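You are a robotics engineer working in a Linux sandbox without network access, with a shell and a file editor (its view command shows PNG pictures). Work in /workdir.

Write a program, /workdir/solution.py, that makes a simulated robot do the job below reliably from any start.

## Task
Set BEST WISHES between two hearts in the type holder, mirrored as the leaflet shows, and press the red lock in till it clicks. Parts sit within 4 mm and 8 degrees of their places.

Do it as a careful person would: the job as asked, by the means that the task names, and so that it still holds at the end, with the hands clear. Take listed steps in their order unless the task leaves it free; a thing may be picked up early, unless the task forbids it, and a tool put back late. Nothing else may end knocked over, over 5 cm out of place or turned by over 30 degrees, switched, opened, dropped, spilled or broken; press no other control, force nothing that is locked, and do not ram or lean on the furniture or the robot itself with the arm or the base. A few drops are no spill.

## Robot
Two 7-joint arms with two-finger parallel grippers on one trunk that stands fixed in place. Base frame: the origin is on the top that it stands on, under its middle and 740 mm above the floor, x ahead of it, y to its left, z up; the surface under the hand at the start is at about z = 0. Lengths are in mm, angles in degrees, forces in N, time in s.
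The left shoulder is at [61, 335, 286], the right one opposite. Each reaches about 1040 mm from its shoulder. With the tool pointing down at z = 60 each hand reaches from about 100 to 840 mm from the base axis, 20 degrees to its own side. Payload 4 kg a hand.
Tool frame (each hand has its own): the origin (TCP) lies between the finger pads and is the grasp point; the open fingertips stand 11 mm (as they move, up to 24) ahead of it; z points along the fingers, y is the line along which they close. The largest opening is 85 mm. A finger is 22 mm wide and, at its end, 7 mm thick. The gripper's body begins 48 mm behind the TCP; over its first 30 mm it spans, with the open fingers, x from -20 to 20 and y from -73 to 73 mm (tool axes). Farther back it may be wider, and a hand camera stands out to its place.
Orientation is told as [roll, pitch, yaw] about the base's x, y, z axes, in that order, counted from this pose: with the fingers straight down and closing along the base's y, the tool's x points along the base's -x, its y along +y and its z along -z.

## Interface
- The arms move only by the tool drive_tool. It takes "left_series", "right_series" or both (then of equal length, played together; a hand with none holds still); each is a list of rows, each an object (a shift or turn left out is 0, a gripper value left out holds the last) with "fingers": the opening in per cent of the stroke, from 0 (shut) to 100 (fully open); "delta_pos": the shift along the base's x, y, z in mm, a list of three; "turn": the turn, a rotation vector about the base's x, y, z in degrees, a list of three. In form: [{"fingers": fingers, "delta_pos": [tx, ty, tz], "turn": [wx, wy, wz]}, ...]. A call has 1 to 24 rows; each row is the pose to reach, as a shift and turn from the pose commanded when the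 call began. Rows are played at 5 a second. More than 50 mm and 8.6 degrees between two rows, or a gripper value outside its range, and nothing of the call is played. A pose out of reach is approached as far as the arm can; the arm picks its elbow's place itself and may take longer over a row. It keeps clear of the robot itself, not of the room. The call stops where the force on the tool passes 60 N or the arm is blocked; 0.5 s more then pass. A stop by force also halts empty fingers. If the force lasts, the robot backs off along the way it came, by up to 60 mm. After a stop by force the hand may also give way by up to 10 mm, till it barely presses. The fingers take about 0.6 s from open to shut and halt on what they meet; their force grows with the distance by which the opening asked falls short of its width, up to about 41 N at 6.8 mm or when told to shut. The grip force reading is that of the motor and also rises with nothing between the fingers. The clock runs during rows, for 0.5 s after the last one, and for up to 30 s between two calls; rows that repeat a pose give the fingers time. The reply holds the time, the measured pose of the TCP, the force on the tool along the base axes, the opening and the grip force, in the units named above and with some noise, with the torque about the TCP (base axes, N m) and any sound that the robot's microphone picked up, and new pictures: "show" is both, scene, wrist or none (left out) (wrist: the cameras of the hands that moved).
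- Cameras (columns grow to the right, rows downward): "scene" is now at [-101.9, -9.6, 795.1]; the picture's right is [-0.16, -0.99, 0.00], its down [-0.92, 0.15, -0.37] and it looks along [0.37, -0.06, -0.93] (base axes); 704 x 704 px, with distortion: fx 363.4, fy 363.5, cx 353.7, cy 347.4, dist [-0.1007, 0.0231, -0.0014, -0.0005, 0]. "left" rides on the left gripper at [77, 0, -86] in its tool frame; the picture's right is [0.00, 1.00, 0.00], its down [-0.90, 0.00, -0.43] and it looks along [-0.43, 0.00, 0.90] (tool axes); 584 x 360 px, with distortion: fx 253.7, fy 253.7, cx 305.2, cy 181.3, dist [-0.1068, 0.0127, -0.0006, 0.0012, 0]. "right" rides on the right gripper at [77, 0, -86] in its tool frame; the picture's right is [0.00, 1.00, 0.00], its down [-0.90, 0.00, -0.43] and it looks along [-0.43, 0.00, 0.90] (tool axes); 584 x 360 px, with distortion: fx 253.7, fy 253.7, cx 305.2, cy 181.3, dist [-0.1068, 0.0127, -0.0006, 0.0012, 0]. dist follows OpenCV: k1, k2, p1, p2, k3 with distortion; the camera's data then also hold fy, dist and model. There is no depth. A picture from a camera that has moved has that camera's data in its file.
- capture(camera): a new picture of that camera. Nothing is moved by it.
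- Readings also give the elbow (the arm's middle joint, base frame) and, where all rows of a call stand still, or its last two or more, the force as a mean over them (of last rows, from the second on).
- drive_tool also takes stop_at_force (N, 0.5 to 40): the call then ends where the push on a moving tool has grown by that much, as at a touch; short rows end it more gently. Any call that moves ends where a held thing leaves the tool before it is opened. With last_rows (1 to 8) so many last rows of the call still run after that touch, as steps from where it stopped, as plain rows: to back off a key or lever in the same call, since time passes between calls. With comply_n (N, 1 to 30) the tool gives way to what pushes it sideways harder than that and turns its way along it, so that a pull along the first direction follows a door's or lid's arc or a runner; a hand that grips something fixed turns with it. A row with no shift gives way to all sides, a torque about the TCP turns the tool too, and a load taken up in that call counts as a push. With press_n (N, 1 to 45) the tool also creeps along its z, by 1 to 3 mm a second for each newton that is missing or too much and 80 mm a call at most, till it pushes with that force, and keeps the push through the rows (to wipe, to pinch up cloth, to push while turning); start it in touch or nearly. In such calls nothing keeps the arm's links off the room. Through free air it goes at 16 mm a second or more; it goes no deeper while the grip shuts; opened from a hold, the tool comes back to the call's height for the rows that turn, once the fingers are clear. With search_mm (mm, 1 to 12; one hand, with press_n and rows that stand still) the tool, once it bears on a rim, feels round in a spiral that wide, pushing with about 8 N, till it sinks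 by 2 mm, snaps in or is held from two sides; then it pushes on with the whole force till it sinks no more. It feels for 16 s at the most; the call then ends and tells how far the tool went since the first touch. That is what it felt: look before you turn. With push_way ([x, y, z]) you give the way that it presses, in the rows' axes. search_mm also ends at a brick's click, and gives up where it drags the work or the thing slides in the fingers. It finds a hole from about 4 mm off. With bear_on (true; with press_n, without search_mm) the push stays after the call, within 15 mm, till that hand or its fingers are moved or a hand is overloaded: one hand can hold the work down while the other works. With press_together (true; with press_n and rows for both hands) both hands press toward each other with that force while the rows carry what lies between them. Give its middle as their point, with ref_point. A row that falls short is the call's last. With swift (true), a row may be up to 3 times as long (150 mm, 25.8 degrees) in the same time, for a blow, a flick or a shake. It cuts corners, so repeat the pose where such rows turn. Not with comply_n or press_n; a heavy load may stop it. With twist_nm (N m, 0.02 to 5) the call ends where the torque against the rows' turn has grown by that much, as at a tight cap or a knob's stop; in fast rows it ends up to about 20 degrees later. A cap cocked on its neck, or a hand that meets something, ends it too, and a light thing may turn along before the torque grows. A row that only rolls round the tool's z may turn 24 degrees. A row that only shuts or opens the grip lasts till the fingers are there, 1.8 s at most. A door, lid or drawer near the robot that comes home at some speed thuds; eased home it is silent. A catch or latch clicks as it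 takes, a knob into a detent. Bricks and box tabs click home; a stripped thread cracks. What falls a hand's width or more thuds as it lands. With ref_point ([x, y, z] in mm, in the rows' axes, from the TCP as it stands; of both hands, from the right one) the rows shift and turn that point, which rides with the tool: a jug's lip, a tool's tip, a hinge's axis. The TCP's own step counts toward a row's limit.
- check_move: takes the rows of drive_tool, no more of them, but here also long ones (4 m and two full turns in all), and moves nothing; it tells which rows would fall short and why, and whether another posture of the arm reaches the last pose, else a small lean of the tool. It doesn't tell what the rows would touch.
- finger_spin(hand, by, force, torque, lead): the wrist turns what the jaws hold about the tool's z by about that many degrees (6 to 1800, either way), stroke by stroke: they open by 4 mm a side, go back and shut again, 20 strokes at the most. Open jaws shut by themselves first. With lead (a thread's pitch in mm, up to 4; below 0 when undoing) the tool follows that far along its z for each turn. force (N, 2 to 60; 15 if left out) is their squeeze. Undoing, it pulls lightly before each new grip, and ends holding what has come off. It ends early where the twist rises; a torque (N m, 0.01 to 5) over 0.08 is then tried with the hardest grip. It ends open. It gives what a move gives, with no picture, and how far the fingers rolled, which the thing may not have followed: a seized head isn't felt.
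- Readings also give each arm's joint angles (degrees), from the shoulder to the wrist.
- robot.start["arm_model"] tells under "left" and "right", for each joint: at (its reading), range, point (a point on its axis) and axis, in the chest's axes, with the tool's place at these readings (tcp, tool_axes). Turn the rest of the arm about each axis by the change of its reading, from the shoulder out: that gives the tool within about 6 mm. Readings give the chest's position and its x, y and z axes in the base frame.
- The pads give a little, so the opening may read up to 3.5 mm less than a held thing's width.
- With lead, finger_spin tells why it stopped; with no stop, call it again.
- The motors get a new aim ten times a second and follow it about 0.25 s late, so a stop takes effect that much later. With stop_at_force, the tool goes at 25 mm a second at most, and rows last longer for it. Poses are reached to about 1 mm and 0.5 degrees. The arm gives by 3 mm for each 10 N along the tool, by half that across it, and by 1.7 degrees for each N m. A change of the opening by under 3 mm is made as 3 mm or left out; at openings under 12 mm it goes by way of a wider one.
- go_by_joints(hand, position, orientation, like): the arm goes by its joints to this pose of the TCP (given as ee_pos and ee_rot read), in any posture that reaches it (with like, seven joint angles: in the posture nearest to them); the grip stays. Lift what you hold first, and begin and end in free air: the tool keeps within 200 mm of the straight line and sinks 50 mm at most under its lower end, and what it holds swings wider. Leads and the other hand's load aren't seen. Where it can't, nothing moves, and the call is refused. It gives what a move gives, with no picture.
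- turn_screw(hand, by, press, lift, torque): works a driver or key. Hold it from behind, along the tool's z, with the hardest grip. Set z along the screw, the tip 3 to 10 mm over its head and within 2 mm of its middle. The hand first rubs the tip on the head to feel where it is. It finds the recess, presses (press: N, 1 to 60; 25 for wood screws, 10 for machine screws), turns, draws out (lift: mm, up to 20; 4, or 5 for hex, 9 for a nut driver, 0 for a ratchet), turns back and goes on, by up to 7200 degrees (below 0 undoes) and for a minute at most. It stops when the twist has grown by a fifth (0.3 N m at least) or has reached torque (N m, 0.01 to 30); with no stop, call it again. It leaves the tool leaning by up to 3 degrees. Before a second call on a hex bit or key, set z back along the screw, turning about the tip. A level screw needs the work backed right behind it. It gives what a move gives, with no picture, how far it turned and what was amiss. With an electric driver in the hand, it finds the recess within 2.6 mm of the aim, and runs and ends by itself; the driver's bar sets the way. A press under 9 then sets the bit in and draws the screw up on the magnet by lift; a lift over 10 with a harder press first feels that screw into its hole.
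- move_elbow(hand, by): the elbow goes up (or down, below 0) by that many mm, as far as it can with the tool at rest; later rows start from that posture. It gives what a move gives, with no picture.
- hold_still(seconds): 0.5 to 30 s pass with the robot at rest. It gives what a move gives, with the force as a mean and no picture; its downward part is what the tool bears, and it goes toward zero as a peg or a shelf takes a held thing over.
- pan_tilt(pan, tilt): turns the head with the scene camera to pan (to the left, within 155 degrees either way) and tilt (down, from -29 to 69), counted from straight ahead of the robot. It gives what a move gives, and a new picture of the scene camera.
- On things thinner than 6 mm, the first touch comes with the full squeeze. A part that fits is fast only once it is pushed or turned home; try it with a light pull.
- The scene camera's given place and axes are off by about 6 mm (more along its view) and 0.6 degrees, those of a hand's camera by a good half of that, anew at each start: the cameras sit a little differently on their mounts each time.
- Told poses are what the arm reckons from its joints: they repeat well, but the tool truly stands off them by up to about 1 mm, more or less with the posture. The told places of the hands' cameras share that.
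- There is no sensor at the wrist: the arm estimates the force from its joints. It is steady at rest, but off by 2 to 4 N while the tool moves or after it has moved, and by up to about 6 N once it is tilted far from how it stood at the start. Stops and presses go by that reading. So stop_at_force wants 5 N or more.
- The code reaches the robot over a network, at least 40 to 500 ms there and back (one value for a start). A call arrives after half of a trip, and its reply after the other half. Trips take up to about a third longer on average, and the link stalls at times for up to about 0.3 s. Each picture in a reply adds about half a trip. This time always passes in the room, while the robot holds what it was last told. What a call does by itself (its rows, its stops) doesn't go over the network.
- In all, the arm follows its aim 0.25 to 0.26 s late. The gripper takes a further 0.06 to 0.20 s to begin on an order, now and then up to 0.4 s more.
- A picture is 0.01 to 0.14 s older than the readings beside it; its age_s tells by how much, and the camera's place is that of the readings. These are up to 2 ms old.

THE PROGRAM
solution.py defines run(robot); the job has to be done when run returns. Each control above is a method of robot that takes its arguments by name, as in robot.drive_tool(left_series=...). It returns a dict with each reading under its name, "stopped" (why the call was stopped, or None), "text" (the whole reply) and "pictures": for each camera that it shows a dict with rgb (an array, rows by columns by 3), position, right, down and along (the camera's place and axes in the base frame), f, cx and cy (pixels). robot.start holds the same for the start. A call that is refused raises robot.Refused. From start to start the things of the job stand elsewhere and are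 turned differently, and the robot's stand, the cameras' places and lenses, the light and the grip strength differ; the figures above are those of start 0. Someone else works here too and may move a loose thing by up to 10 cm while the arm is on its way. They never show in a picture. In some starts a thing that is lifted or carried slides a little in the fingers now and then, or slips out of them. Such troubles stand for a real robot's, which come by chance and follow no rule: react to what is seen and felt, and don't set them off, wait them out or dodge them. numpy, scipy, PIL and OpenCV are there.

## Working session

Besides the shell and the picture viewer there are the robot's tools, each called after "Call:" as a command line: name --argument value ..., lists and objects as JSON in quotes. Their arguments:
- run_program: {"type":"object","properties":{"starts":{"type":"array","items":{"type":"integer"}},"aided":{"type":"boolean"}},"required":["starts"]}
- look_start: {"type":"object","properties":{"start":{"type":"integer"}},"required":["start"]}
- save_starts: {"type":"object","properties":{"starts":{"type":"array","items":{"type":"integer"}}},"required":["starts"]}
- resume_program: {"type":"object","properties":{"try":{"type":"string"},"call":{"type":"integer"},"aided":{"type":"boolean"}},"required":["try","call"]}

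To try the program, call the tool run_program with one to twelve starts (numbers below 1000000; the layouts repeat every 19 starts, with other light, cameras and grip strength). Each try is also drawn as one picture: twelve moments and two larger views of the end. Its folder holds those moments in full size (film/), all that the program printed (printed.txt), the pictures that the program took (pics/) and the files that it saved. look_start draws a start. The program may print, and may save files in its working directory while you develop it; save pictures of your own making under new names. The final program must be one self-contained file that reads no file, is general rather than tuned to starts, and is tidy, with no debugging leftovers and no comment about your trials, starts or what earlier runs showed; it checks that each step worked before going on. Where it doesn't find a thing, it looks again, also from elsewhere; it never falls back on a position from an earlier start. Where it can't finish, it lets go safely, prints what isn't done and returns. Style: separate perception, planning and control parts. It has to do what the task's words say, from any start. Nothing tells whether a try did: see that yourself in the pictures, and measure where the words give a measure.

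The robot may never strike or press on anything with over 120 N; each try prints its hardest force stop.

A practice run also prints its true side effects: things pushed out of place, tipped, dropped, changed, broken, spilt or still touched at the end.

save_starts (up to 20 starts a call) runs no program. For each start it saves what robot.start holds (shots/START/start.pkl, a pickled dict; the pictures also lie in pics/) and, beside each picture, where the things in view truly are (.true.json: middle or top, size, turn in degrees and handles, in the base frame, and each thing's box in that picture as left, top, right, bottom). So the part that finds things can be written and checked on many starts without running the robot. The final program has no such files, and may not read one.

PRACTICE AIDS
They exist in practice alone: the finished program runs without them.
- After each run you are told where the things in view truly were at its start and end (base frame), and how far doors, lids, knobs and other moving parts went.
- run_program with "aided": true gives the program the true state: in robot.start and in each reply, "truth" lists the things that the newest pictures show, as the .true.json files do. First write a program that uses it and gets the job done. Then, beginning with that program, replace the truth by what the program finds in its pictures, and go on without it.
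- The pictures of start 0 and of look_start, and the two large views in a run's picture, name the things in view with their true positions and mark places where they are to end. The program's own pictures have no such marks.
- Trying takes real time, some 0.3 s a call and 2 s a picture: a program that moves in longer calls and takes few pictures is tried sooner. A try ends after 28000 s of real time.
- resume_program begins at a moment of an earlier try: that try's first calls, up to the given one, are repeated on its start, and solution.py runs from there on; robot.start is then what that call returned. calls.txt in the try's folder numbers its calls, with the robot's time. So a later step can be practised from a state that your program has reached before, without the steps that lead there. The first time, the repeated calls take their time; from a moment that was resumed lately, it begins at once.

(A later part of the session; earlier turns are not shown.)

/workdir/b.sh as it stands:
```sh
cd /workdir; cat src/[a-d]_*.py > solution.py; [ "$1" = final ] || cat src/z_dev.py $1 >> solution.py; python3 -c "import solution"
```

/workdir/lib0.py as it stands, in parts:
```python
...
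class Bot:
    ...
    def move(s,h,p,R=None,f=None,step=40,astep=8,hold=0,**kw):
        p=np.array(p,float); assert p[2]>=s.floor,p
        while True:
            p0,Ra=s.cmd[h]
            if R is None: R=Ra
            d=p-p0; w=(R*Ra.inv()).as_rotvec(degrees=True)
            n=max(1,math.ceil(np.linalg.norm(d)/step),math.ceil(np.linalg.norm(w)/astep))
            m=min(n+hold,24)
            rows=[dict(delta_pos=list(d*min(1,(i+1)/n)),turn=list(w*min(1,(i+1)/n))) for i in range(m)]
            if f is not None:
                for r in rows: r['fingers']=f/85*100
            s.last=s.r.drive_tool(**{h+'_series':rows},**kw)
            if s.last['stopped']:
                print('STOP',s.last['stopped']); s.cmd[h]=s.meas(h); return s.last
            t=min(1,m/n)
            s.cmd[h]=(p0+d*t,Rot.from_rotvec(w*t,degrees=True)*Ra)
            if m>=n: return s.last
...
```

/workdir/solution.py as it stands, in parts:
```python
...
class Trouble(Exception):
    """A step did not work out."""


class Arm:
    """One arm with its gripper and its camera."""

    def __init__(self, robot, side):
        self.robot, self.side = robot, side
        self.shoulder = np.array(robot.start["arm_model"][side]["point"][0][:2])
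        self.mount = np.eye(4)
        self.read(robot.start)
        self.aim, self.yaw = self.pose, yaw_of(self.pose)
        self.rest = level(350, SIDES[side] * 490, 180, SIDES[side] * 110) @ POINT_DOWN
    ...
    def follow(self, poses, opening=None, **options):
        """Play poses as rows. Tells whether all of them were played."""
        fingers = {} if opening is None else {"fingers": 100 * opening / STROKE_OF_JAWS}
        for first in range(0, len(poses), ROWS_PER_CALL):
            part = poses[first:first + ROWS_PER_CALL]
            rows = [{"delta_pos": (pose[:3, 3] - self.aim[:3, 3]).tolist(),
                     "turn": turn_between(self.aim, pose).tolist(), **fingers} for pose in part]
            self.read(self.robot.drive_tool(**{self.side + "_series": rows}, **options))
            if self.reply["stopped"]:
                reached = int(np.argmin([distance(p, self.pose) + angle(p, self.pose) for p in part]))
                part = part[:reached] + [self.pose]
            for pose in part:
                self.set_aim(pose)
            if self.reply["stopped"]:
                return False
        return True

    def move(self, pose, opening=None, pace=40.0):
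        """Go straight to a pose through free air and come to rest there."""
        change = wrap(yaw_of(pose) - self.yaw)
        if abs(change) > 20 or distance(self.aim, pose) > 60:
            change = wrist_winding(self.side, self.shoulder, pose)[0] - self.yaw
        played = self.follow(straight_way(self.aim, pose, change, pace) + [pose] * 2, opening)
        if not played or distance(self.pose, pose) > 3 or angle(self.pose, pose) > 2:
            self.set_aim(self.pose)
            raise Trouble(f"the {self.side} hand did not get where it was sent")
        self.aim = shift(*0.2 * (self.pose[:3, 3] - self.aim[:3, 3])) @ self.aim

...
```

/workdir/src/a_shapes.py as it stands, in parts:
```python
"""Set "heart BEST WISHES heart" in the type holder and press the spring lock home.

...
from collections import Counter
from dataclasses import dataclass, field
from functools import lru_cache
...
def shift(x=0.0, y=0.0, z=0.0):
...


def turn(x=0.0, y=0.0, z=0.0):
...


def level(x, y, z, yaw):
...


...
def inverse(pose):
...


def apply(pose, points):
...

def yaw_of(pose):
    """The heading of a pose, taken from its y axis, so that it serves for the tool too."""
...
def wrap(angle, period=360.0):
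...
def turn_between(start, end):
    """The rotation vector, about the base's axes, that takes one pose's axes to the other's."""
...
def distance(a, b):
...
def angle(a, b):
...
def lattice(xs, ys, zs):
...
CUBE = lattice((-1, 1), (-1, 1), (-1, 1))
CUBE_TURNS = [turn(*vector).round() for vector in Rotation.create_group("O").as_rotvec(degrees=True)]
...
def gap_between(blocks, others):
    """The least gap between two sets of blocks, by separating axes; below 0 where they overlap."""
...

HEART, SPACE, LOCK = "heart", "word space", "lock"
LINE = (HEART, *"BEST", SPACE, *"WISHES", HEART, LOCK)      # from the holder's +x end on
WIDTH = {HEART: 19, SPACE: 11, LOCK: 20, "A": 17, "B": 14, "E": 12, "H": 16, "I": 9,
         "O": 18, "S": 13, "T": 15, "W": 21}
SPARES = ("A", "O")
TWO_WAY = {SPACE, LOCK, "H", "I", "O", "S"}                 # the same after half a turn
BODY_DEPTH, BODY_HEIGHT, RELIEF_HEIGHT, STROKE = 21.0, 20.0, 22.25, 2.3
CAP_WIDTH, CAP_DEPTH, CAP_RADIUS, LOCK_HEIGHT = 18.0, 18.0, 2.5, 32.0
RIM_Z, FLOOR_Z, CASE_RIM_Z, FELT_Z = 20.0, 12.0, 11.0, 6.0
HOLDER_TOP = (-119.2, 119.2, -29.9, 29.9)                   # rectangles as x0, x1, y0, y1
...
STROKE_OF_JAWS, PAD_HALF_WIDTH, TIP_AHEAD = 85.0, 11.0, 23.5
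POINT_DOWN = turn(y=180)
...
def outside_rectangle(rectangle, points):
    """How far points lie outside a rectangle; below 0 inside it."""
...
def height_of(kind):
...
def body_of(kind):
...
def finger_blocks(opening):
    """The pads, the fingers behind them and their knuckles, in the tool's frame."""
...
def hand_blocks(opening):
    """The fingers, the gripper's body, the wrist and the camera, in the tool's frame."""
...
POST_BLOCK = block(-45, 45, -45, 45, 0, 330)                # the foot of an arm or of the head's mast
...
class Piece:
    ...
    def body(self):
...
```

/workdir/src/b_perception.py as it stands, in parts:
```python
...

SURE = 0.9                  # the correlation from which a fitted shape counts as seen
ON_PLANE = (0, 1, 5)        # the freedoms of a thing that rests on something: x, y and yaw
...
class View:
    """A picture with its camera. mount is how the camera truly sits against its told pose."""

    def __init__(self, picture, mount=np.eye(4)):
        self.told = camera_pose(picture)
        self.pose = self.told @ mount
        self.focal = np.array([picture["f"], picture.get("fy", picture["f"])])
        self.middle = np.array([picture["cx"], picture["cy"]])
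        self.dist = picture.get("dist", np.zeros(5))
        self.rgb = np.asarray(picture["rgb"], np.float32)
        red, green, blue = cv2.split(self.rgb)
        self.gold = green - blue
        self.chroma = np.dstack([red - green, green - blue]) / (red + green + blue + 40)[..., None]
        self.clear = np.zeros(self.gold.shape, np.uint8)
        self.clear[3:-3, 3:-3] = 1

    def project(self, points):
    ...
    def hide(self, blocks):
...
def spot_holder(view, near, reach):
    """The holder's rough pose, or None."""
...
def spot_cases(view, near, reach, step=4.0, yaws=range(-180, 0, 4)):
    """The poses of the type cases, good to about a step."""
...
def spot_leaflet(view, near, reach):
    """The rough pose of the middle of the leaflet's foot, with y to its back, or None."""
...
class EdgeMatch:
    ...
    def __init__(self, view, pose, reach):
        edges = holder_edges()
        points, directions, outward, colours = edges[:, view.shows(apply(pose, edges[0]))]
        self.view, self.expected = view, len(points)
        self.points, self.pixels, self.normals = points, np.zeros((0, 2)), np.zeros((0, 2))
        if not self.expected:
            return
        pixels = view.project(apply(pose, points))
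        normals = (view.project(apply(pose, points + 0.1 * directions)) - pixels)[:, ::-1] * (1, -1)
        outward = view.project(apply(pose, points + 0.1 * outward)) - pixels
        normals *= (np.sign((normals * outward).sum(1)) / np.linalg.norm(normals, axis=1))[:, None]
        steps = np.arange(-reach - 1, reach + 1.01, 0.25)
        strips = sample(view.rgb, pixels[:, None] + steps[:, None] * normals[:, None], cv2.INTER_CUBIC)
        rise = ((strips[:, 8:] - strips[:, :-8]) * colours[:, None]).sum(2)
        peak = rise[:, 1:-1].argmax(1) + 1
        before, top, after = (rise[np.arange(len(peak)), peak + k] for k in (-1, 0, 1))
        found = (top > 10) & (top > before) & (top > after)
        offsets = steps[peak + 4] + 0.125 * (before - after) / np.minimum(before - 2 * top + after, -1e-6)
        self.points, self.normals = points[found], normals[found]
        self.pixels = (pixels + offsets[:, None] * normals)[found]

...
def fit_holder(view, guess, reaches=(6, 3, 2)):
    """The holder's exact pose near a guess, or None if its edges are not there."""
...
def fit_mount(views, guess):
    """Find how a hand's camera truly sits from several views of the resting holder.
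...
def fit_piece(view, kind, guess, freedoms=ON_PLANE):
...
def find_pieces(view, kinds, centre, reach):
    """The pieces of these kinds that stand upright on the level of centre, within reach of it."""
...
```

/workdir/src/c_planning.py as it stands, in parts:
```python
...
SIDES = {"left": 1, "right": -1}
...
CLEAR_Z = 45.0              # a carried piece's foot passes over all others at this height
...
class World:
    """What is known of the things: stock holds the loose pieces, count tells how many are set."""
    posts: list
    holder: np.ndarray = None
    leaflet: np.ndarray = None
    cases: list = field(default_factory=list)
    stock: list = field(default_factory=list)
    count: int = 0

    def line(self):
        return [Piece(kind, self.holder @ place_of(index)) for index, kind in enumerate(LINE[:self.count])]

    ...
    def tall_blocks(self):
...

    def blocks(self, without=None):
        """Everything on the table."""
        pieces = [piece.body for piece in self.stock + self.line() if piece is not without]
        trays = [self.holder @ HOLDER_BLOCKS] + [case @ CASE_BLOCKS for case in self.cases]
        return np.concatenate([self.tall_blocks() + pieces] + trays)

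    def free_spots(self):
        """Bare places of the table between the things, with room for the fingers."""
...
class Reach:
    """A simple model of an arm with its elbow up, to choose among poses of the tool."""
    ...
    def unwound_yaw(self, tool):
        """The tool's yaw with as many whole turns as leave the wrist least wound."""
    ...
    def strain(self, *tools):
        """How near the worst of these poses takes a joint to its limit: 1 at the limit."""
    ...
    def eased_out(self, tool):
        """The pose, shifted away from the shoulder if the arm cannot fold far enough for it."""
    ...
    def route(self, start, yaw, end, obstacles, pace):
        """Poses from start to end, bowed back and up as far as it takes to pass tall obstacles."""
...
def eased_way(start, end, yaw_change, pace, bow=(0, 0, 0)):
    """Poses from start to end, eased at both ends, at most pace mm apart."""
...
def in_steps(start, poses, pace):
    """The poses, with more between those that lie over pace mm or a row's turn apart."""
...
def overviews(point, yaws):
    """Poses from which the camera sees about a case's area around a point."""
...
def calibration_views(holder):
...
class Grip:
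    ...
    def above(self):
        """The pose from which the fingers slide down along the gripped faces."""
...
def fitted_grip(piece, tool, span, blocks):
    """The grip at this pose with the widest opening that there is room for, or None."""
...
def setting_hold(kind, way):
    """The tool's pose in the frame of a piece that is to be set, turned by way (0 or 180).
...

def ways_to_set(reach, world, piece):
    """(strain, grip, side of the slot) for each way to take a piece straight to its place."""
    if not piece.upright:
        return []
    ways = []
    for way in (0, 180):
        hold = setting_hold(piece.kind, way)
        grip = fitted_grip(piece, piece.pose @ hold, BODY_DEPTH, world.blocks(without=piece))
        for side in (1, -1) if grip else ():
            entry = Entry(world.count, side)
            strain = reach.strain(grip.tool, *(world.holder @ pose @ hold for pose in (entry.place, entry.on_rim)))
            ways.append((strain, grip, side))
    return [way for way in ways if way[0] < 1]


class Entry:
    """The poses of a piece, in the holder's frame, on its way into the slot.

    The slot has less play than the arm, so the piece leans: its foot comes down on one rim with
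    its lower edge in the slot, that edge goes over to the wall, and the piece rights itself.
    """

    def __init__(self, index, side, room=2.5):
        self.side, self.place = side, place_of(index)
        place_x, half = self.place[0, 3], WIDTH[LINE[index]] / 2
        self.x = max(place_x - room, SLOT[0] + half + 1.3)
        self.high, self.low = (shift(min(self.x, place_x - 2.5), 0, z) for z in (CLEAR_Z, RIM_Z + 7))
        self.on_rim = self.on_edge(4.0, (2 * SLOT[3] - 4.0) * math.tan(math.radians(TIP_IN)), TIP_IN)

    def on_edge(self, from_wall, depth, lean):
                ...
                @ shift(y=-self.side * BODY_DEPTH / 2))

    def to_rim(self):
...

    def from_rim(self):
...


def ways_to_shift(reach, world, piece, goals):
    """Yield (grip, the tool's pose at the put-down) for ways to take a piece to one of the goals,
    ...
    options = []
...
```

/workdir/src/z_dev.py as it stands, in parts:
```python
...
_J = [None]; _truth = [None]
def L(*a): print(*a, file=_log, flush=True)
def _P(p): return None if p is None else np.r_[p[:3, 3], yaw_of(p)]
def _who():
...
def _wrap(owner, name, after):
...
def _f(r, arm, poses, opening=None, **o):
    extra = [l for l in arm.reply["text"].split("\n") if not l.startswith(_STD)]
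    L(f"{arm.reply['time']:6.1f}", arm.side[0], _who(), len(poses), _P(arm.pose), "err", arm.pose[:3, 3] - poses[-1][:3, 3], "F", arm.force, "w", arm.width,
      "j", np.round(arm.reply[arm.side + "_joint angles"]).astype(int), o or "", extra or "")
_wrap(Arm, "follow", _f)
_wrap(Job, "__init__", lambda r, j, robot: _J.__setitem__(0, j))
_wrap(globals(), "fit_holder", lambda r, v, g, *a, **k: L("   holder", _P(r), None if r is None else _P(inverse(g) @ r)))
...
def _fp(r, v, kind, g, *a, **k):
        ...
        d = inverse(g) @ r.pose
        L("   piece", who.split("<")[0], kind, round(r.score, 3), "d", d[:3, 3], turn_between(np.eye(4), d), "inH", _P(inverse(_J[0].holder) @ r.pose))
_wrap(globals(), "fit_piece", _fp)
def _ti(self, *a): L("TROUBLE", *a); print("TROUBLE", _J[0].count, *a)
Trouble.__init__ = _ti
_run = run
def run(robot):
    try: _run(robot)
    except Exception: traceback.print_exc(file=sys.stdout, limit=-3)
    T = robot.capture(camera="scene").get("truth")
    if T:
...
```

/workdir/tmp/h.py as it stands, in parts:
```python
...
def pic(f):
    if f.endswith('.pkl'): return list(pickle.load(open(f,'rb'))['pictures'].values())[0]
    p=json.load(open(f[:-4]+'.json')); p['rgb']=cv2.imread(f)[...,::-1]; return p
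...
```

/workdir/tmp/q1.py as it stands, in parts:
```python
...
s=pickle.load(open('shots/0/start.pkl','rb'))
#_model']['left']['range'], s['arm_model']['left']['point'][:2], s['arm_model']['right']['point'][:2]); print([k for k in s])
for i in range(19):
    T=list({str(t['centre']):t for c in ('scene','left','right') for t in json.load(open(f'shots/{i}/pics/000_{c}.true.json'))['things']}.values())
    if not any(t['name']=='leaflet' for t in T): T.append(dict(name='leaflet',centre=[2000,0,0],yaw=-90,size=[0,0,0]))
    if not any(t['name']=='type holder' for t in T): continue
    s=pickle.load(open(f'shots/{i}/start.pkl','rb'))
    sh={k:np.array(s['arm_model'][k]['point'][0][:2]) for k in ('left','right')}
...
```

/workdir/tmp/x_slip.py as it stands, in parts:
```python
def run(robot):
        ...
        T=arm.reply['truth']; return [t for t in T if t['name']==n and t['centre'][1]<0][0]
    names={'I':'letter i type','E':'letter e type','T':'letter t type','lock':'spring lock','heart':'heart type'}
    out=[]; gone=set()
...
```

```bash
cd /workdir && python3 - <<'E'
s=open('src/c_planning.py').read()
i=s.index('def ways_to_shift')
s=s[:i]+'''def pinched_area(hold, half_x, half_z):
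    """How much of a face the pad covers."""
    face = lattice(np.arange(0.5 - half_x, half_x), [0], np.arange(0.5 - half_z, half_z))
    x, _, z = apply(inverse(hold), face).T
    return np.sum((np.abs(x) < PAD_HALF_WIDTH) & (z < TIP_AHEAD))


def holds_on(piece):
    """The ways to hold a piece however it lies, the better first.

    Each is (whether it is given a quarter turn toward upright, the tool's pose, the width between
    the pads, the piece's pose over the spot where it is put down).
    """
    middle = piece.pose @ shift(z=height_of(piece.kind) / 2)
    holds = []
    for axes in CUBE_TURNS:
        frame = middle @ axes
        if frame[2, 2] < 0.65:
            continue
        half_x, half_y, half_z = np.abs(axes[:3, :3]).T @ np.diag(body_of(piece.kind))[:3]
        styles = [(False, pitch, x) for pitch in (0, 15, -15, 30, 45) for x in (0, 7, -7)]
        styles += [(True, TIP_UP_PITCH, half_x - 2.2 - PAD_HALF_WIDTH * math.cos(math.radians(TIP_UP_PITCH)))]
        for (tips, pitch, x), over_foot in itertools.product(styles, (2.2, 6.5, 10)):
            z = over_foot - half_z + PAD_HALF_WIDTH * abs(math.sin(math.radians(pitch)))
            hold = shift(x, 0, z) @ turn(y=pitch) @ shift(z=TIP_AHEAD) @ POINT_DOWN
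            rest = (shift(z=half_x) @ turn(y=90) if tips else shift(z=half_z)) @ inverse(axes)
            gain = round(rest[2, 2] - axes[2, 2])
            if pinched_area(hold, half_x, half_z) >= (35 if tips else 60) and (gain > 0) == tips:
                effort = abs(pitch) + 3 * abs(x) + 3 * abs(over_foot - 4) - 60 * frame[2, 2] - 1000 * tips
                holds.append((effort, tips, frame @ hold, 2 * half_y, turn(z=-yaw_of(rest)) @ rest))
    return [hold[1:] for hold in sorted(holds, key=lambda hold: hold[0])]


def is_handy(reaches, world, piece):
    """Whether an arm can set a piece from where it is, or turn it up if it lies."""
    if piece.upright:
        return piece.kind in SPARES or any(way[0] < 0.85 for way in ways_to_set(reaches, world, piece))
    return any(reach.strain(tool) < 0.8 for tips, tool, _, _ in holds_on(piece) if tips for reach in reaches)


def ways_to_shift(reaches, world, piece, home=None):
    """Yield (reach, grip, goal) for ways to take a piece to its home, or else to a free spot where
    it is handier. A fallen piece is given a quarter turn toward upright where that can be done."""
    spots = sorted(world.free_spots(), key=lambda spot: np.linalg.norm(spot - piece.pose[:3, 3]))
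    goals = [[level(*spot, yaw) for yaw in range(0, 360, 30)] for spot in spots] if home is None else [[home]]
    rest_of_world = world.without(piece)
    blocks = rest_of_world.blocks()
    for _, tool, span, rest in holds_on(piece):
        hold = rest @ inverse(piece.pose) @ tool
        for reach in sorted(reaches, key=lambda reach: reach.strain(tool)):
            grip = reach.strain(tool) < 1 and fitted_grip(piece, tool, span, blocks)
            for choices in goals if grip else ():
                goal = min(choices, key=lambda goal: reach.strain(goal @ hold))
                if (reach.strain(goal @ hold) < (0.8 if home is None else 1)
                        and gap_between(goal @ hold @ hand_blocks(round(span + 10)), blocks) > 1
                        and is_handy(reaches, rest_of_world, Piece(piece.kind, goal @ rest))):
                    yield reach, grip, goal @ rest
                    goals.sort(key=lambda choices: distance(choices[0], goal) < 60)
                    break

'''
i=s.index('def ways_to_set'); j=s.index('class Entry')
k=s.index('def pinched_area')
s=s[:i]+s[j:k]+'''def ways_to_set(reaches, world, piece):
    """(strain, reach, grip, side of the slot) for each way to take a piece straight to its place,
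    the easiest first."""
    ways = []
    for way in (0, 180) if piece.upright else ():
        hold = setting_hold(piece.kind, way)
        grip = fitted_grip(piece, piece.pose @ hold, BODY_DEPTH, world.without(piece).blocks())
        for reach, side in itertools.product(reaches, (1, -1)) if grip else ():
            entry = Entry(world.count, side)
            ends = [world.holder @ pose @ hold for pose in (entry.place, entry.on_rim)]
            ways.append((reach.strain(grip.tool, *ends), reach, grip, side))
    return sorted((way for way in ways if way[0] < 1), key=lambda way: way[0])


'''+s[k:]
s=s.replace('''    def blocks(self, without=None):
        """Everything on the table."""
        pieces = [piece.body for piece in self.stock + self.line() if piece is not without]
''','''    def without(self, piece):
        return replace(self, stock=[other for other in self.stock if other is not piece])

    def blocks(self):
        """Everything on the table."""
        pieces = [piece.body for piece in self.stock + self.line()]
''')
open('src/c_planning.py','w').write(s)
E
sed -i 's/from dataclasses import dataclass, field/from dataclasses import dataclass, field, replace/' src/a_shapes.py
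cat > src/d_control.py <<'E'

# ======================================================================================
# Control
# ======================================================================================

ROWS_PER_CALL = 20
FREE_PACE, CARRY_PACE, NEAR_PACE, FEEL_PACE = 46.0, 25.0, 12.0, 4.5     # mm a row
LOOK_OPENING = 70.0
MOST_TROUBLES, MOST_SHIFTS = 25, 6


class Trouble(Exception):
    """A step did not work out."""


class Arm:
    """One arm with its gripper and its camera."""

    def __init__(self, robot, side, world):
        self.robot, self.side, self.world = robot, side, world
        chest = np.array(robot.start["chest position"])
        self.reach = Reach(side, chest + (*robot.start["arm_model"][side]["point"][0][:2], 0))
        self.rest = level(350, SIDES[side] * 490, 180, SIDES[side] * 110) @ POINT_DOWN
        self.mount = None       # how its camera truly sits, once that is known
        self.grip = None        # how it took the piece that it holds
        self.read(robot.start)
        self.aim, self.yaw = self.pose, yaw_of(self.pose)

    def read(self, reply):
        self.reply = reply
        self.pose = shift(*reply[self.side + "_ee_pos"])
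        self.pose[:3, :3] = Rotation.from_euler("xyz", reply[self.side + "_ee_rot"], degrees=True).as_matrix()
        self.pose = self.pose @ POINT_DOWN
        self.width = reply[self.side + "_width"]

    def rows(self, poses, **fingers):
        return {self.side + "_series": [{"delta_pos": (pose[:3, 3] - self.aim[:3, 3]).tolist(),
                                         "turn": turn_between(self.aim, pose).tolist(), **fingers}
                                        for pose in poses]}

    def set_aim(self, pose):
        self.yaw += wrap(yaw_of(pose) - yaw_of(self.aim))
        self.aim = pose

    def follow(self, poses, opening=None, **options):
        """Play poses as rows. Tells whether all of them were played."""
        fingers = {} if opening is None else {"fingers": 100 * opening / STROKE_OF_JAWS}
        poses = in_steps(self.aim, poses, 49)
        for first in range(0, len(poses), ROWS_PER_CALL):
            part = poses[first:first + ROWS_PER_CALL]
            self.read(self.robot.drive_tool(**self.rows(part, **fingers), **options))
            stopped = self.reply["stopped"] or "out of reach" in self.reply["text"]
            if stopped:
                reached = int(np.argmin([distance(p, self.pose) + angle(p, self.pose) for p in part]))
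                part = part[:reached] + [self.pose]
            for pose in part:
                self.set_aim(pose)
            if self.grip and ("left the tool" in self.reply["text"] or self.width < self.grip.span - 4):
                self.grip = None
                raise Trouble(f"a piece slipped out of the {self.side} hand")
            if stopped:
                return False
        return True

    def arrive(self, way, opening):
        """Follow a way through free air and come to rest at its end."""
        end = way[-1]
        if not self.follow(way + [end] * 2, opening) or distance(self.pose, end) > 4 or angle(self.pose, end) > 2.5:
            self.set_aim(self.pose)
            raise Trouble(f"the {self.side} hand did not get where it was sent")
        self.aim = shift(*0.2 * (self.pose[:3, 3] - self.aim[:3, 3])) @ self.aim

    def move(self, pose, opening=None):
        """Go a short way, straight."""
        self.arrive(eased_way(self.aim, pose, wrap(yaw_of(pose) - self.yaw), NEAR_PACE), opening)

    def way_to(self, start, yaw, end):
        return self.reach.route(start, yaw, end, self.world.tall_blocks(), CARRY_PACE if self.grip else FREE_PACE)

    def travel(self, pose, opening=None):
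        """Go a long way, over all that lies on the table."""
        self.arrive(self.way_to(self.aim, self.yaw, pose), opening)

    def can_travel(self, *poses):
        """Ask the robot whether the arm gets through these poses, one after the other."""
        way, start, yaw = [], self.aim, self.yaw
        for end in poses:
            leg = self.way_to(start, yaw, end)
            way += leg[::-math.ceil(len(leg) / (24 // len(poses)))][::-1]
            start, yaw = end, self.reach.unwound_yaw(end)
        try:
            return "every row is in reach" in self.robot.check_move(**self.rows(way))["text"]
        except self.robot.Refused:
            return False

    def feel_to(self, pose, force):
        """Go slowly toward a pose. Tells whether the way was free."""
        return self.follow(eased_way(self.aim, pose, 0, FEEL_PACE) + [pose], stop_at_force=force)

    def rise(self):
        """Go straight up till the fingers, and what they hold, are over all pieces."""
        lowest = min(apply(self.aim @ pad, CUBE)[:, 2].min() for pad in finger_blocks(round(self.width))[:2])
        lack = CLEAR_Z + (14 if self.grip else 6) - lowest
        if lack > 1:
            self.move(shift(z=lack) @ self.aim)

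    def set_jaws(self, opening):
        self.follow([self.aim] * 4, opening)

    def take(self, grip):
        """From above a piece, go down around it and shut the fingers."""
        if not self.feel_to(grip.tool, 9):
            raise Trouble("the fingers met something on their way down")
        self.set_jaws(0)
        if abs(self.width - grip.span) > 2.8:
            self.set_jaws(grip.opening)
            raise Trouble(f"the fingers shut to {self.width:.1f} mm instead of {grip.span:.1f}")
        self.grip = grip

    def release(self):
        self.grip = None
        self.set_jaws(self.width + 9)
        self.rise()

    def put_down(self, tool):
        """Carry the piece to where the tool is to be, lower it till it rests, and let it go."""
        self.travel(shift(z=CLEAR_Z) @ tool)
        if self.feel_to(shift(z=6) @ tool, 9):
            self.follow(in_steps(self.aim, [shift(z=-3) @ tool], 1.2), stop_at_force=6)
        self.release()

    def let_go(self):
        """Put back what the hand holds, and get clear."""
        self.rise()
        if self.grip:
            self.put_down(self.grip.tool)

    def go_to_rest(self):
        if distance(self.aim, self.rest) > 10:
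            self.travel(self.rest, LOOK_OPENING)

    def look(self):
        view = View(self.robot.capture(camera=self.side)["pictures"][self.side], self.mount)
        view.hide(self.pose @ hand_blocks(round(self.width))[:7])
        return view


class Body:
    """The two arms. One works at a time, while the other rests out of its way."""

    def __init__(self, robot, world):
        self.arms = [Arm(robot, side, world) for side in SIDES]
        self.reaches = [arm.reach for arm in self.arms]
        self.world, self.busy = world, self.arms[0]
        world.posts = [POST_BLOCK] + [shift(*reach.shoulder[:2]) @ POST_BLOCK for reach in self.reaches]

    def use(self, reach):
        self.busy = self.arms[self.reaches.index(reach)]
        for arm in self.arms:
            if arm is not self.busy:
                arm.go_to_rest()
        return self.busy

    def go_to_rest(self):
        for arm in self.arms:
            arm.go_to_rest()

    def look_from(self, poses, reaches=None):
        """A view from the first of these poses that an arm gets to, or None."""
        reaches = reaches or sorted(self.reaches, key=lambda reach: reach is not self.busy.reach)
        for reach, wanted in itertools.product(reaches, poses):
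            pose = reach.eased_out(wanted)
            if (reach.strain(pose) < 1 and distance(pose, wanted) < 0.5 * pose[2, 3]
                    and gap_between(pose @ hand_blocks(LOOK_OPENING), self.world.tall_blocks()) > 15
                    and self.use(reach).can_travel(pose)):
                self.busy.travel(pose, LOOK_OPENING)
                return self.busy.look()
        return None


class Surveyor:
    """Moves the cameras about to bring what is known of the world up to date."""

    def __init__(self, robot, body, world):
        self.robot, self.body, self.world = robot, body, world

    def take_stock(self, hint):
        """Find everything anew. Pieces that are not in the cases are first looked for at hint."""
        self.find_furniture()
        for arm in self.body.arms:
            if arm.mount is None:
                self.calibrate(arm)
        if self.world.count:
            self.check_line()
        self.world.stock = []
        for index in range(len(self.world.cases)):
            self.survey_case(index)

    def wide_views(self):
        self.body.go_to_rest()
        yield View(self.robot.capture(camera="scene")["pictures"]["scene"])
        for pan in (20, -20, 0):
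            yield View(self.robot.pan_tilt(pan=pan, tilt=62)["pictures"]["scene"])
        for y in (200, 0, -200):
            view = self.body.look_from([level(300, y, 300, yaw) @ POINT_DOWN for yaw in (180, 90, -90)])
            if view:
                yield view

    def find_furniture(self):
        """Find the holder, the cases and the leaflet roughly."""
        holder, cases = None, []
        for view in self.wide_views():
            if self.world.leaflet is None:
                self.world.leaflet = spot_leaflet(view, (500, 0), 650)
            if holder is None:
                holder = spot_holder(view, (350, 0), 550)
            cases += [case for case in spot_cases(view, (350, 0), 700)
                      if all(distance(case, other) > 130 for other in cases)]
            if holder is not None and len(cases) >= 2 and self.world.leaflet is not None:
                break
        if holder is None:
            raise Trouble("the type holder is nowhere to be seen")
        self.world.holder, self.world.cases = holder, cases

    def calibrate(self, arm):
        poses = sorted(calibration_views(self.world.holder),
                       key=lambda pose: abs(arm.reach.unwound_yaw(pose)))
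        views = [view for pose in poses if (view := self.body.look_from(
            [pose @ turn(z=off) for off in (0, 25, -25, 45, -45)], [arm.reach]))]
        guess = spot_holder(max(views, key=lambda view: view.pose[2, 3]),
                            self.world.holder[:2, 3], 260) if len(views) > 2 else None
        fit = guess is not None and fit_mount(views, guess)
        if not fit:
            raise Trouble(f"the {arm.side} camera's views of the holder do not agree")
        arm.mount, self.world.holder = fit

    def check_line(self):
        """Look at the holder from above. The line counts as far as its pieces stand in place."""
        world = self.world
        view = self.body.look_from(overviews(world.holder[:3, 3], yaw_of(world.holder) + np.array([90, -90, 45, -45])))
        guess = view and spot_holder(view, world.holder[:2, 3], 260)
        if guess is None:
            raise Trouble("the holder is not where it was")
        world.holder = guess
        self.confirm_holder(view)
        while world.count and not stands_in_place(view, world.line()[-1]):
            world.count -= 1
        return view

    def confirm_holder(self, view, held=()):
        view.hide([piece.body for piece in (*self.world.line(), *held)])
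        holder = fit_holder(view, self.world.holder)
        if holder is None:
            raise Trouble("the holder is not where it was")
        self.world.holder = holder

    def survey_case(self, index):
        """Take a case's upright pieces into the stock, where two views agree on them."""
        case = self.world.cases[index]
        reaches = sorted(self.body.reaches, key=lambda reach: np.linalg.norm(reach.shoulder - case[:3, 3]))
        yaws = yaw_of(case) + np.array([-90, 90, -45, -135, 0, 180])
        views = [self.body.look_from(overviews(apply(case, (x, 0, 0)), yaws), reaches) for x in (45, -45)]
        found = all(views) and spot_cases(views[0], case[:2, 3], 180, 1.5, yaw_of(case) + np.arange(-7, 8))
        if not found:
            raise Trouble("a type case is not where it was")
        self.world.cases[index] = case = found[0]
        for piece in find_pieces(views[0], list(WIDTH), apply(case, (0, 0, FELT_Z)), 125):
            again = fit_piece(views[1], piece.kind, piece.pose)
            if again.score >= SURE and distance(again.pose, piece.pose) < 1.5:
                self.world.stock.append(squared_to(case, piece))


class Compositor:
    """Does the job, piece by piece, and takes stock again whenever a step goes wrong."""

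    def __init__(self, robot):
        self.world = World()
        self.body = Body(robot, self.world)
        self.surveyor = Surveyor(robot, self.body, self.world)
        self.locked = False

    def pick(self, arm, piece, grip):
        """Take a piece and lift it. Gives its pose in the tool's frame."""
        arm.travel(grip.above, grip.opening)
        self.world.stock.remove(piece)
        held = inverse(grip.tool) @ piece.pose
        if piece.upright:
            seen = fit_piece(arm.look(), piece.kind, piece.pose)
            if seen.score < LIKELY or distance(seen.pose, piece.pose) > 4:
                raise Trouble(f"the {piece.kind} is not where it was")
            grip = replace(grip, tool=seen.pose @ inverse(held))
        arm.take(grip)
        held[:3, 3] = (inverse(arm.pose) @ grip.tool @ held)[:3, 3] * (1, 0, 1)
        if piece.upright:
            seen = fit_piece(arm.look(), piece.kind, arm.pose @ held)
            if seen.score >= LIKELY and distance(seen.pose, arm.pose @ held) < 2:
                held[:3, 3] = (inverse(arm.pose) @ seen.pose)[:3, 3]
        arm.move(grip.above)
        return held

    def set_piece(self, arm, piece, grip, entry):
        def tool_for(pose):
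            return self.world.holder @ pose @ inverse(held)

        def confirm_holder():
            self.surveyor.confirm_holder(arm.look(), [Piece(piece.kind, arm.pose @ held)])

        held = self.pick(arm, piece, grip)
        arm.travel(tool_for(entry.high))
        confirm_holder()
        if distance(arm.aim, tool_for(entry.high)) > 1:
            arm.move(tool_for(entry.high))
        if not arm.feel_to(tool_for(entry.low), 9):
            raise Trouble(f"the {piece.kind} met something over its place")
        confirm_holder()
        arm.follow([tool_for(pose) for pose in entry.to_rim()], stop_at_force=7)
        slid = arm.pose[2, 3] - tool_for(entry.on_rim)[2, 3]
        if not -2.5 < slid < 7:
            raise Trouble(f"the {piece.kind} did not find the slot's rim")
        held = shift(z=slid) @ held
        held[1, 3] = held[1, 3]
        arm.follow([tool_for(pose) for pose in entry.from_rim()], stop_at_force=14)
        if distance(arm.pose, tool_for(entry.place)) > 2.5:
            raise Trouble(f"the {piece.kind} did not go down to its place")
        arm.release()
        self.world.count += 1
        if not stands_in_place(arm.look(), self.world.line()[-1]):
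            raise Trouble(f"the {piece.kind} is not seen in its place")

    def try_to_set(self, piece):
        for _, reach, grip, side in ways_to_set(self.body.reaches, self.world, piece):
            entry = Entry(self.world.count, side)
            hold = inverse(piece.pose) @ grip.tool
            arm = self.body.use(reach)
            if arm.can_travel(grip.tool, *(self.world.holder @ pose @ hold for pose in (entry.on_rim, entry.place))):
                self.set_piece(arm, piece, grip, entry)
                return True
        return False

    def try_to_shift(self, piece, home=None):
        for reach, grip, goal in itertools.islice(ways_to_shift(self.body.reaches, self.world, piece, home), 40):
            arm = self.body.use(reach)
            if arm.can_travel(grip.tool, goal @ inverse(piece.pose) @ grip.tool):
                held = self.pick(arm, piece, grip)
                arm.put_down(goal @ inverse(held))
                self.world.stock.append(Piece(piece.kind, goal))
                return True
        return False

    def set_next(self):
        kind = LINE[self.world.count]
        for _ in range(MOST_SHIFTS):
            pieces = [piece for piece in self.world.stock if piece.kind == kind]
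            if not pieces:
                raise Trouble(f"no {kind} is to be seen")
            if any(self.try_to_set(piece) for piece in pieces):
                return
            if not any(self.try_to_shift(piece) for piece in pieces):
                break
        raise Trouble(f"no hand gets at the {kind}")

    def press_lock(self):
        arm = self.body.busy
        top = self.world.line()[-1].pose @ shift(z=LOCK_HEIGHT + TIP_AHEAD)
        top = level(*top[:3, 3], yaw_of(arm.aim)) @ POINT_DOWN
        arm.move(shift(z=15) @ top)
        arm.set_jaws(0)
        arm.follow(in_steps(arm.aim, [shift(z=-4) @ top], 1.5), stop_at_force=6)
        for force in (10, 20, 30, 45):
            arm.follow([arm.aim] * 8, press_n=force)
            arm.set_aim(arm.pose)
        arm.rise()
        self.locked = True

    def work(self):
        hint = None
        for _ in range(MOST_TROUBLES):
            try:
                self.body.busy.let_go()
                self.surveyor.take_stock(hint)
                while self.world.count < len(LINE):
                    self.set_next()
                self.press_lock()
                self.surveyor.check_line()
                self.body.go_to_rest()
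                return
            except Trouble as trouble:
                print(f"Looking again: {trouble}.")
                hint = self.body.busy.pose[:3, 3]


def run(robot):
    Compositor(robot).work()
E
python3 - <<'E'
s=open('/workdir/src/c_planning.py').read()
s=s.replace("    posts: list\n","    posts: list = field(default_factory=list)\n")
open('/workdir/src/c_planning.py','w').write(s)
s=open('/workdir/src/b_perception.py').read()
s=s.replace("def __init__(self, picture, mount=np.eye(4)):","def __init__(self, picture, mount=None):").replace("self.pose = self.told @ mount","self.pose = self.told if mount is None else self.told @ mount")
s=s.replace("SURE = 0.9                  # the correlation from which a fitted shape counts as seen","SURE, LIKELY = 0.9, 0.8     # the correlations from which a shape counts as found, and as seen again")
s+='''
def squared_to(case, piece):
    """A piece that looks the same turned round, taken to stand the way its case does."""
    period = 90 if piece.kind == LOCK else 180 if piece.kind in TWO_WAY else 360
    off = yaw_of(piece.pose) - yaw_of(case)
    return replace(piece, pose=piece.pose @ turn(z=wrap(off, period) - off))


def stands_in_place(view, piece):
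    seen = fit_piece(view, piece.kind, piece.pose)
    return seen.score >= 0.6 and distance(seen.pose, piece.pose) < 3.5 and angle(seen.pose, piece.pose) < 8

'''
s=s.replace('''        rise = ((strips[:, 8:]''','''        rise = ((strips[:, 8:]''')
s=s.replace('''        outward = view.project(apply(pose, points + 0.1 * outward)) - pixels
''','''        eye = apply(inverse(pose), view.pose[:3, 3])
        wall_shows = (((eye - points) * outward).sum(1) > 10) & (outside_rectangle(HOLDER_TOP, points) > -0.1)
        colours = np.where(wall_shows[:, None], (0.2, -0.5, -0.5), colours)
        outward = view.project(apply(pose, points + 0.1 * outward)) - pixels
''')
open('/workdir/src/b_perception.py','w').write(s)
s=open('/workdir/src/z_dev.py').read()
s=s.replace('"F", arm.force','"F", np.array(arm.reply[arm.side+"_contact_force"])').replace("_wrap(Job,","_wrap(Compositor,").replace("_J[0].holder","_J[0].world.holder").replace("_J[0].count","_J[0].world.count")
s=s.replace('def _ti(self, *a): L("TROUBLE", *a); print("TROUBLE", _J[0].world.count, *a)','''def _ti(self, *a): L("TROUBLE", _J[0].world.count, *a); print(f"[{_J[0].world.count} t={_J[0].body.busy.reply['time']:.0f}]", end=" ")
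_wrap(Arm, "can_travel", lambda r, arm, *p: r or L("   CANNOT", arm.side, _who(), [(_P(x).round(), round(arm.reach.strain(x), 2)) for x in p], _chk[0][:300]))
_wrap(Arm, "look", lambda r, arm: L("   look", arm.side, _who(), _n[0]))
_chk = [""]; _n = [0]
MOST_TROUBLES = 5''')
s=s.replace('''def run(robot):
    try''','''def run(robot):
    _wrap(robot, "check_move", lambda r, **k: _chk.__setitem__(0, r["text"]))
    _wrap(robot, "capture", lambda r, **k: _n.__setitem__(0, _n[0] + 1))
    try''')
open('/workdir/src/z_dev.py','w').write(s)
E
sed -i '/held\[1, 3\] = held\[1, 3\]/d' src/d_control.py
sh b.sh
cat > tmp/t3.py <<'E'
# dry planning on all layouts
from h import *
N={'heart type':HEART,'word space':SPACE,'spring lock':LOCK}
def kind_of(n): return N.get(n) or (n.split()[1].upper() if n.startswith('letter') else None)
def world_of(i):
    T=list({str(t['centre']):t for c in ('scene','left','right') for t in json.load(open(f'shots/{i}/pics/000_{c}.true.json'))['things']}.values())
    d=pickle.load(open(f'shots/{i}/start.pkl','rb')); v=View(d['pictures']['scene'])
    w=World(); R=[Reach(s,np.array([60,330*g,286.])) for s,g in SIDES.items()]
    w.posts=[POST_BLOCK]+[shift(*r.shoulder[:2])@POST_BLOCK for r in R]
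    w.holder=spot_holder(v,(350,0),550); w.cases=spot_cases(v,(350,0),700); w.leaflet=spot_leaflet(v,(500,0),650)
    w.stock=[Piece(kind_of(t['name']),level(*t['centre'][:2],6,t['yaw'])) for t in T if kind_of(t['name'])]
    return w,R
if __name__=='__main__':
  for i in map(int,sys.argv[1:]):
    w,R=world_of(i); t0=time.time(); out=[len(w.free_spots())]
    for k in LINE:
        ps=[p for p in w.stock if p.kind==k]
        if not ps: out.append('?'); w.count+=1; continue
        ws=[(ways_to_set(R,w,p),p) for p in ps]; ws=[x for x in ws if x[0]]
        if ws: x,p=ws[0]; out.append('%s%d'%('LR'[R.index(x[0][1])],x[0][0]*100)+('' if x[0][2].opening==36 else '/%d'%x[0][2].opening))
        else:
            p=ps[0]; x=next(ways_to_shift(R,w,p),None)
            out.append('FAIL' if x is None else '[%s %d %s]'%('LR'[R.index(x[0])],np.degrees(np.arccos(-x[1].tool[2,2])),x[2][:2,3].round()))
        w.stock.remove(p); w.count+=1
    print(i,*out,round(time.time()-t0,1))
E
python3 tmp/t3.py $(seq 0 18)
```

```text
Traceback (most recent call last):
  File "/workdir/tmp/t3.py", line 22, in <module>
    p=ps[0]; x=next(ways_to_shift(R,w,p),None)
               ~~~~^^^^^^^^^^^^^^^^^^^^^^^^^^^
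  File "<string>", line 873, in ways_to_shift
  File "<string>", line 847, in holds_on
NameError: name 'TIP_UP_PITCH' is not defined
```

```bash
cd /workdir && sed -i 's/^TIP_IN = 10.0 .*/&\nTIP_UP_PITCH = -27.0        # how the tool leans to take a fallen piece that it turns by 90 degrees/' src/c_planning.py && sh b.sh && python3 tmp/t3.py $(seq 0 18)
```

```text
0 256 R37 R52 R43 R45 R37 R61 R38 [L 14 [ 220. -340.]] R61 R46 R45 R35 R38 R49 0.3
1 264 R52 R48 R60 R42 R54 R56 R37 R68 R58 R54 R44 R46 R35 R66 0.2
2 179 R41 L57 L63 L46 L54 L59 L47 L92 L57 L51 L50 L51 L52 R71 0.2
3 249 L55 R65 R54 R63 R61 [R 14 [180. 220.]] L42 R65 L56 L60 L44 L51 R51 R63 0.4
4 279 L71 R52 R84 R48 [L 14 [ 360. -280.]] R58 R51 R88 L78 [L 14 [ 180. -260.]] R56 L81 R44 R92 0.6
5 182 L77 R48 R74 R42 R70 R56 R37 R83 R58 L85 R44 L86 R36 R80 0.2
6 132 L54 L62 R94 L60 L62 L62 L51 [L 14 [ 400. -340.]] L59 L58 L56 L57 L58 [R 0 [ 400. -280.]] 0.5
7 136 L55 R54 R66 R47 R60 [R 0 [340. 300.]] R43 R74 R77 R61 R50 R59 R40 R71 0.3
8 304 L44 L64 L57 L53 L50 L64 L54 L62 L62 L46 L55 L40 L51 R54 0.2
9 126 L45 R85 R53 R83 L52 R82 L61 R48 L44 L51 R77 [R 14 [160. 220.]] R75 R48 0.3
10 325 R57 R65 R59 R57 R61 L68 R59 R65 L68 R66 R72 R65 R51 R70 0.2
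11 125 R53 [R 0 [340. 220.]] R44 L57 R50 [R 0 [340. 220.]] L49 R36 [R 0 [160.  20.]] R71 L90 R99 L93 R52 0.6
12 209 R57 R50 R67 R46 R60 R55 R50 R76 R64 L84 R53 L86 R43 R73 0.2
13 185 R65 R51 R73 R44 R67 R59 L36 R80 R63 R70 R47 R62 R38 R77 0.2
14 240 L93 R56 R94 R49 L96 R71 R46 R82 L59 [L 14 [ 160. -240.]] R51 L98 R42 R75 0.4
15 247 R44 [R 14 [440. 300.]] R52 R63 R46 [L 14 [440. 360.]] L47 R58 L61 R44 L50 R40 R54 R58 0.7
16 178 R44 L67 R52 L41 R45 L90 L36 R57 L46 R44 L37 R37 L55 R58 0.2
17 86 L35 [R 15 [400. 340.]] L48 R83 L41 [R 14 [400. 340.]] L77 R50 L66 L43 R77 L47 R75 R51 0.4
18 152 L51 L61 L94 L50 L59 L63 L51 [L 14 [ 380. -300.]] L60 L61 L52 L52 L47 R81 0.4
```

Call:
run_program --starts '[16,10,0]' --aided true

```text
start 16: the program ran to its end; ended at 650 s after 297 calls; force stops 0; side effects: none; picture: runs/010_start16/film.png
truly, at the start (base frame, mm): type holder middle [275.0, 43.0, 11.0], turned -88.0 degrees; heart type middle [404.0, -200.0, 18.0], turned -88.0 degrees; letter b type middle [325.0, 352.0, 18.0], turned -65.0 degrees; letter e type middle [402.0, -304.0, 18.0], turned -91.0 degrees; letter s type middle [351.0, 306.0, 18.0], turned -56.0 degrees; letter t type middle [403.0, -252.0, 18.0], turned -93.0 degrees; word space middle [300.0, 397.0, 16.0], turned -58.0 degrees; letter w type middle [428.0, 290.0, 18.0], turned -65.0 degrees; letter i type middle [341.0, -355.0, 18.0], turned -91.0 degrees; letter s type middle [353.0, 426.0, 18.0], turned -56.0 degrees; letter h type middle [343.0, -251.0, 18.0], turned -93.0 degrees; letter e type middle [403.0, 335.0, 18.0], turned -58.0 degrees; letter s type middle [344.0, -199.0, 18.0], turned -95.0 degrees; heart type middle [376.0, 261.0, 18.0], turned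 -61.0 degrees; spring lock middle [401.0, -356.0, 22.0], turned -91.0 degrees; leaflet middle [606.0, -90.0, 133.0], turned -84.0 degrees
truly, at the end (base frame, mm): type holder middle [275.0, 43.0, 11.0], turned -88.0 degrees; heart type middle [404.0, -200.0, 18.0], turned -88.0 degrees; letter b type middle [239.0, -38.0, 24.0], turned -88.0 degrees; letter e type middle [365.0, -230.0, 12.0], turned -81.0 degrees; letter s type middle [236.0, 58.0, 24.0], turned -89.0 degrees; letter t type middle [238.0, 3.0, 24.0], turned -88.0 degrees; word space middle [237.0, 16.0, 22.0], turned -88.0 degrees; letter w type middle [237.0, 32.0, 24.0], turned -89.0 degrees; letter i type middle [237.0, 47.0, 24.0], turned -89.0 degrees; letter s type middle [238.0, -12.0, 24.0], turned -88.0 degrees; letter h type middle [236.0, 73.0, 24.0], turned -88.0 degrees; letter e type middle [238.0, -25.0, 24.0], turned -89.0 degrees; letter s type middle [344.0, -198.0, 18.0], turned -93.0 degrees; heart type middle [239.0, -54.0, 24.0], turned -88.0 degrees; spring lock middle [401.0, -356.0, 22.0], turned -91.0 degrees; letter o type middle [342.0, -303.0, 18.0], turned -93.0 degrees
[10 t=452] Looking again: a piece slipped out of the right hand.
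[10 t=497] Looking again: the type holder is nowhere to be seen.
[10 t=545] Looking again: the type holder is nowhere to be seen.
[10 t=594] Looking again: the type holder is nowhere to be seen.
[10 t=645] Looking again: the type holder is nowhere to be seen.

start 10: the program ran to its end; ended at 689 s after 346 calls; force stops 0; side effects: none; picture: runs/010_start10/film.png
truly, at the start (base frame, mm): type holder middle [376.0, -19.0, 11.0], turned 146.0 degrees; heart type middle [395.0, -253.0, 18.0], turned -57.0 degrees; letter b type middle [358.0, 286.0, 18.0], turned -77.0 degrees; letter e type middle [448.0, -343.0, 18.0], turned -60.0 degrees; letter s type middle [373.0, 236.0, 18.0], turned -68.0 degrees; letter t type middle [422.0, -298.0, 18.0], turned -62.0 degrees; word space middle [343.0, 335.0, 16.0], turned -70.0 degrees; letter w type middle [445.0, 203.0, 18.0], turned -77.0 degrees; letter i type middle [422.0, -418.0, 18.0], turned -60.0 degrees; letter s type middle [400.0, 353.0, 18.0], turned -68.0 degrees; letter h type middle [370.0, -328.0, 18.0], turned -62.0 degrees; letter e type middle [430.0, 253.0, 18.0], turned -70.0 degrees; letter s type middle [344.0, -283.0, 18.0], turned -64.0 degrees; heart type middle [387.0, 186.0, 18.0], turned -73.0 degrees; spring lock middle [474.0, -387.0, 22.0], turned -60.0 degrees; letter a type middle [415.0, 303.0, 18.0], turned -68.0 degrees
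truly, at the end (base frame, mm): type holder middle [341.0, 38.0, 11.0], turned 147.0 degrees; heart type middle [423.0, 29.0, 24.0], turned 147.0 degrees; letter b type middle [295.0, 113.0, 24.0], turned 147.0 degrees; letter e type middle [399.0, 45.0, 24.0], turned 147.0 degrees; letter s type middle [317.0, 99.0, 24.0], turned 147.0 degrees; letter t type middle [328.0, 92.0, 24.0], turned 147.0 degrees; word space middle [339.0, 85.0, 22.0], turned 147.0 degrees; letter w type middle [353.0, 76.0, 24.0], turned 147.0 degrees; letter i type middle [366.0, 67.0, 24.0], turned 146.0 degrees; letter s type middle [375.0, 61.0, 24.0], turned 146.0 degrees; letter h type middle [387.0, 53.0, 24.0], turned 146.0 degrees; letter e type middle [306.0, 106.0, 24.0], turned 147.0 degrees; letter s type middle [409.0, 38.0, 24.0], turned 146.0 degrees; heart type middle [281.0, 122.0, 24.0], turned 147.0 degrees; spring lock middle [441.0, 17.0, 28.0], turned 147.0 degrees; letter a type middle [415.0, 303.0, 18.0], turned -68.0 degrees
[14 t=584] Looking again: the right hand did not get where it was sent.
[14 t=586] Looking again: the right hand did not get where it was sent.
[14 t=587] Looking again: the right hand did not get where it was sent.
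[14 t=635] Looking again: the type holder is nowhere to be seen.
[14 t=683] Looking again: the type holder is nowhere to be seen.

start 0: the program ran to its end; ended at 726 s after 319 calls; force stops 0; side effects: none; picture: runs/010_start0/film.png
truly, at the start (base frame, mm): type holder middle [409.0, -50.0, 11.0], turned -90.0 degrees; heart type middle [417.0, -284.0, 18.0], turned -115.0 degrees; letter b type middle [200.0, 265.0, 18.0], turned -110.0 degrees; letter e type middle [368.0, -376.0, 18.0], turned -118.0 degrees; letter s type middle [186.0, 214.0, 18.0], turned -101.0 degrees; letter t type middle [393.0, -330.0, 18.0], turned -120.0 degrees; word space middle [214.0, 315.0, 16.0], turned -103.0 degrees; letter w type middle [230.0, 148.0, 18.0], turned -110.0 degrees; letter i type middle [291.0, -394.0, 18.0], turned -118.0 degrees; letter s type middle [272.0, 298.0, 18.0], turned -101.0 degrees; letter h type middle [340.0, -302.0, 18.0], turned -120.0 degrees; letter e type middle [244.0, 198.0, 18.0], turned -103.0 degrees; letter s type middle [364.0, -256.0, 18.0], turned -122.0 degrees; heart type middle [172.0, 164.0, 18.0], turned -106.0 degrees; spring lock middle [344.0, -422.0, 22.0], turned -118.0 degrees; leaflet middle [666.0, 19.0, 133.0], turned -92.0 degrees
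truly, at the end (base frame, mm): type holder middle [409.0, -50.0, 11.0], turned -90.0 degrees; heart type middle [417.0, -284.0, 18.0], turned -115.0 degrees; letter b type middle [372.0, -129.0, 24.0], turned -90.0 degrees; letter e type middle [371.0, -5.0, 24.0], turned -90.0 degrees; letter s type middle [186.0, 214.0, 18.0], turned -101.0 degrees; letter t type middle [372.0, -90.0, 24.0], turned -90.0 degrees; word space middle [371.0, -77.0, 22.0], turned -90.0 degrees; letter w type middle [371.0, -60.0, 24.0], turned -90.0 degrees; letter i type middle [371.0, -45.0, 24.0], turned -90.0 degrees; letter s type middle [371.0, -104.0, 24.0], turned -90.0 degrees; letter h type middle [371.0, -20.0, 24.0], turned -90.0 degrees; letter e type middle [371.0, -116.0, 24.0], turned -90.0 degrees; letter s type middle [371.0, -34.0, 24.0], turned -90.0 degrees; heart type middle [372.0, -146.0, 24.0], turned -90.0 degrees; spring lock middle [344.0, -422.0, 22.0], turned -118.0 degrees; leaflet middle [666.0, 19.0, 133.0], turned -92.0 degrees
[5 t=277] Looking again: the word space is not where it was.
[11 t=552] Looking again: no S is to be seen.
[11 t=606] Looking again: the holder is not where it was.
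[11 t=665] Looking again: the holder is not where it was.
[11 t=724] Looking again: the holder is not where it was.
```

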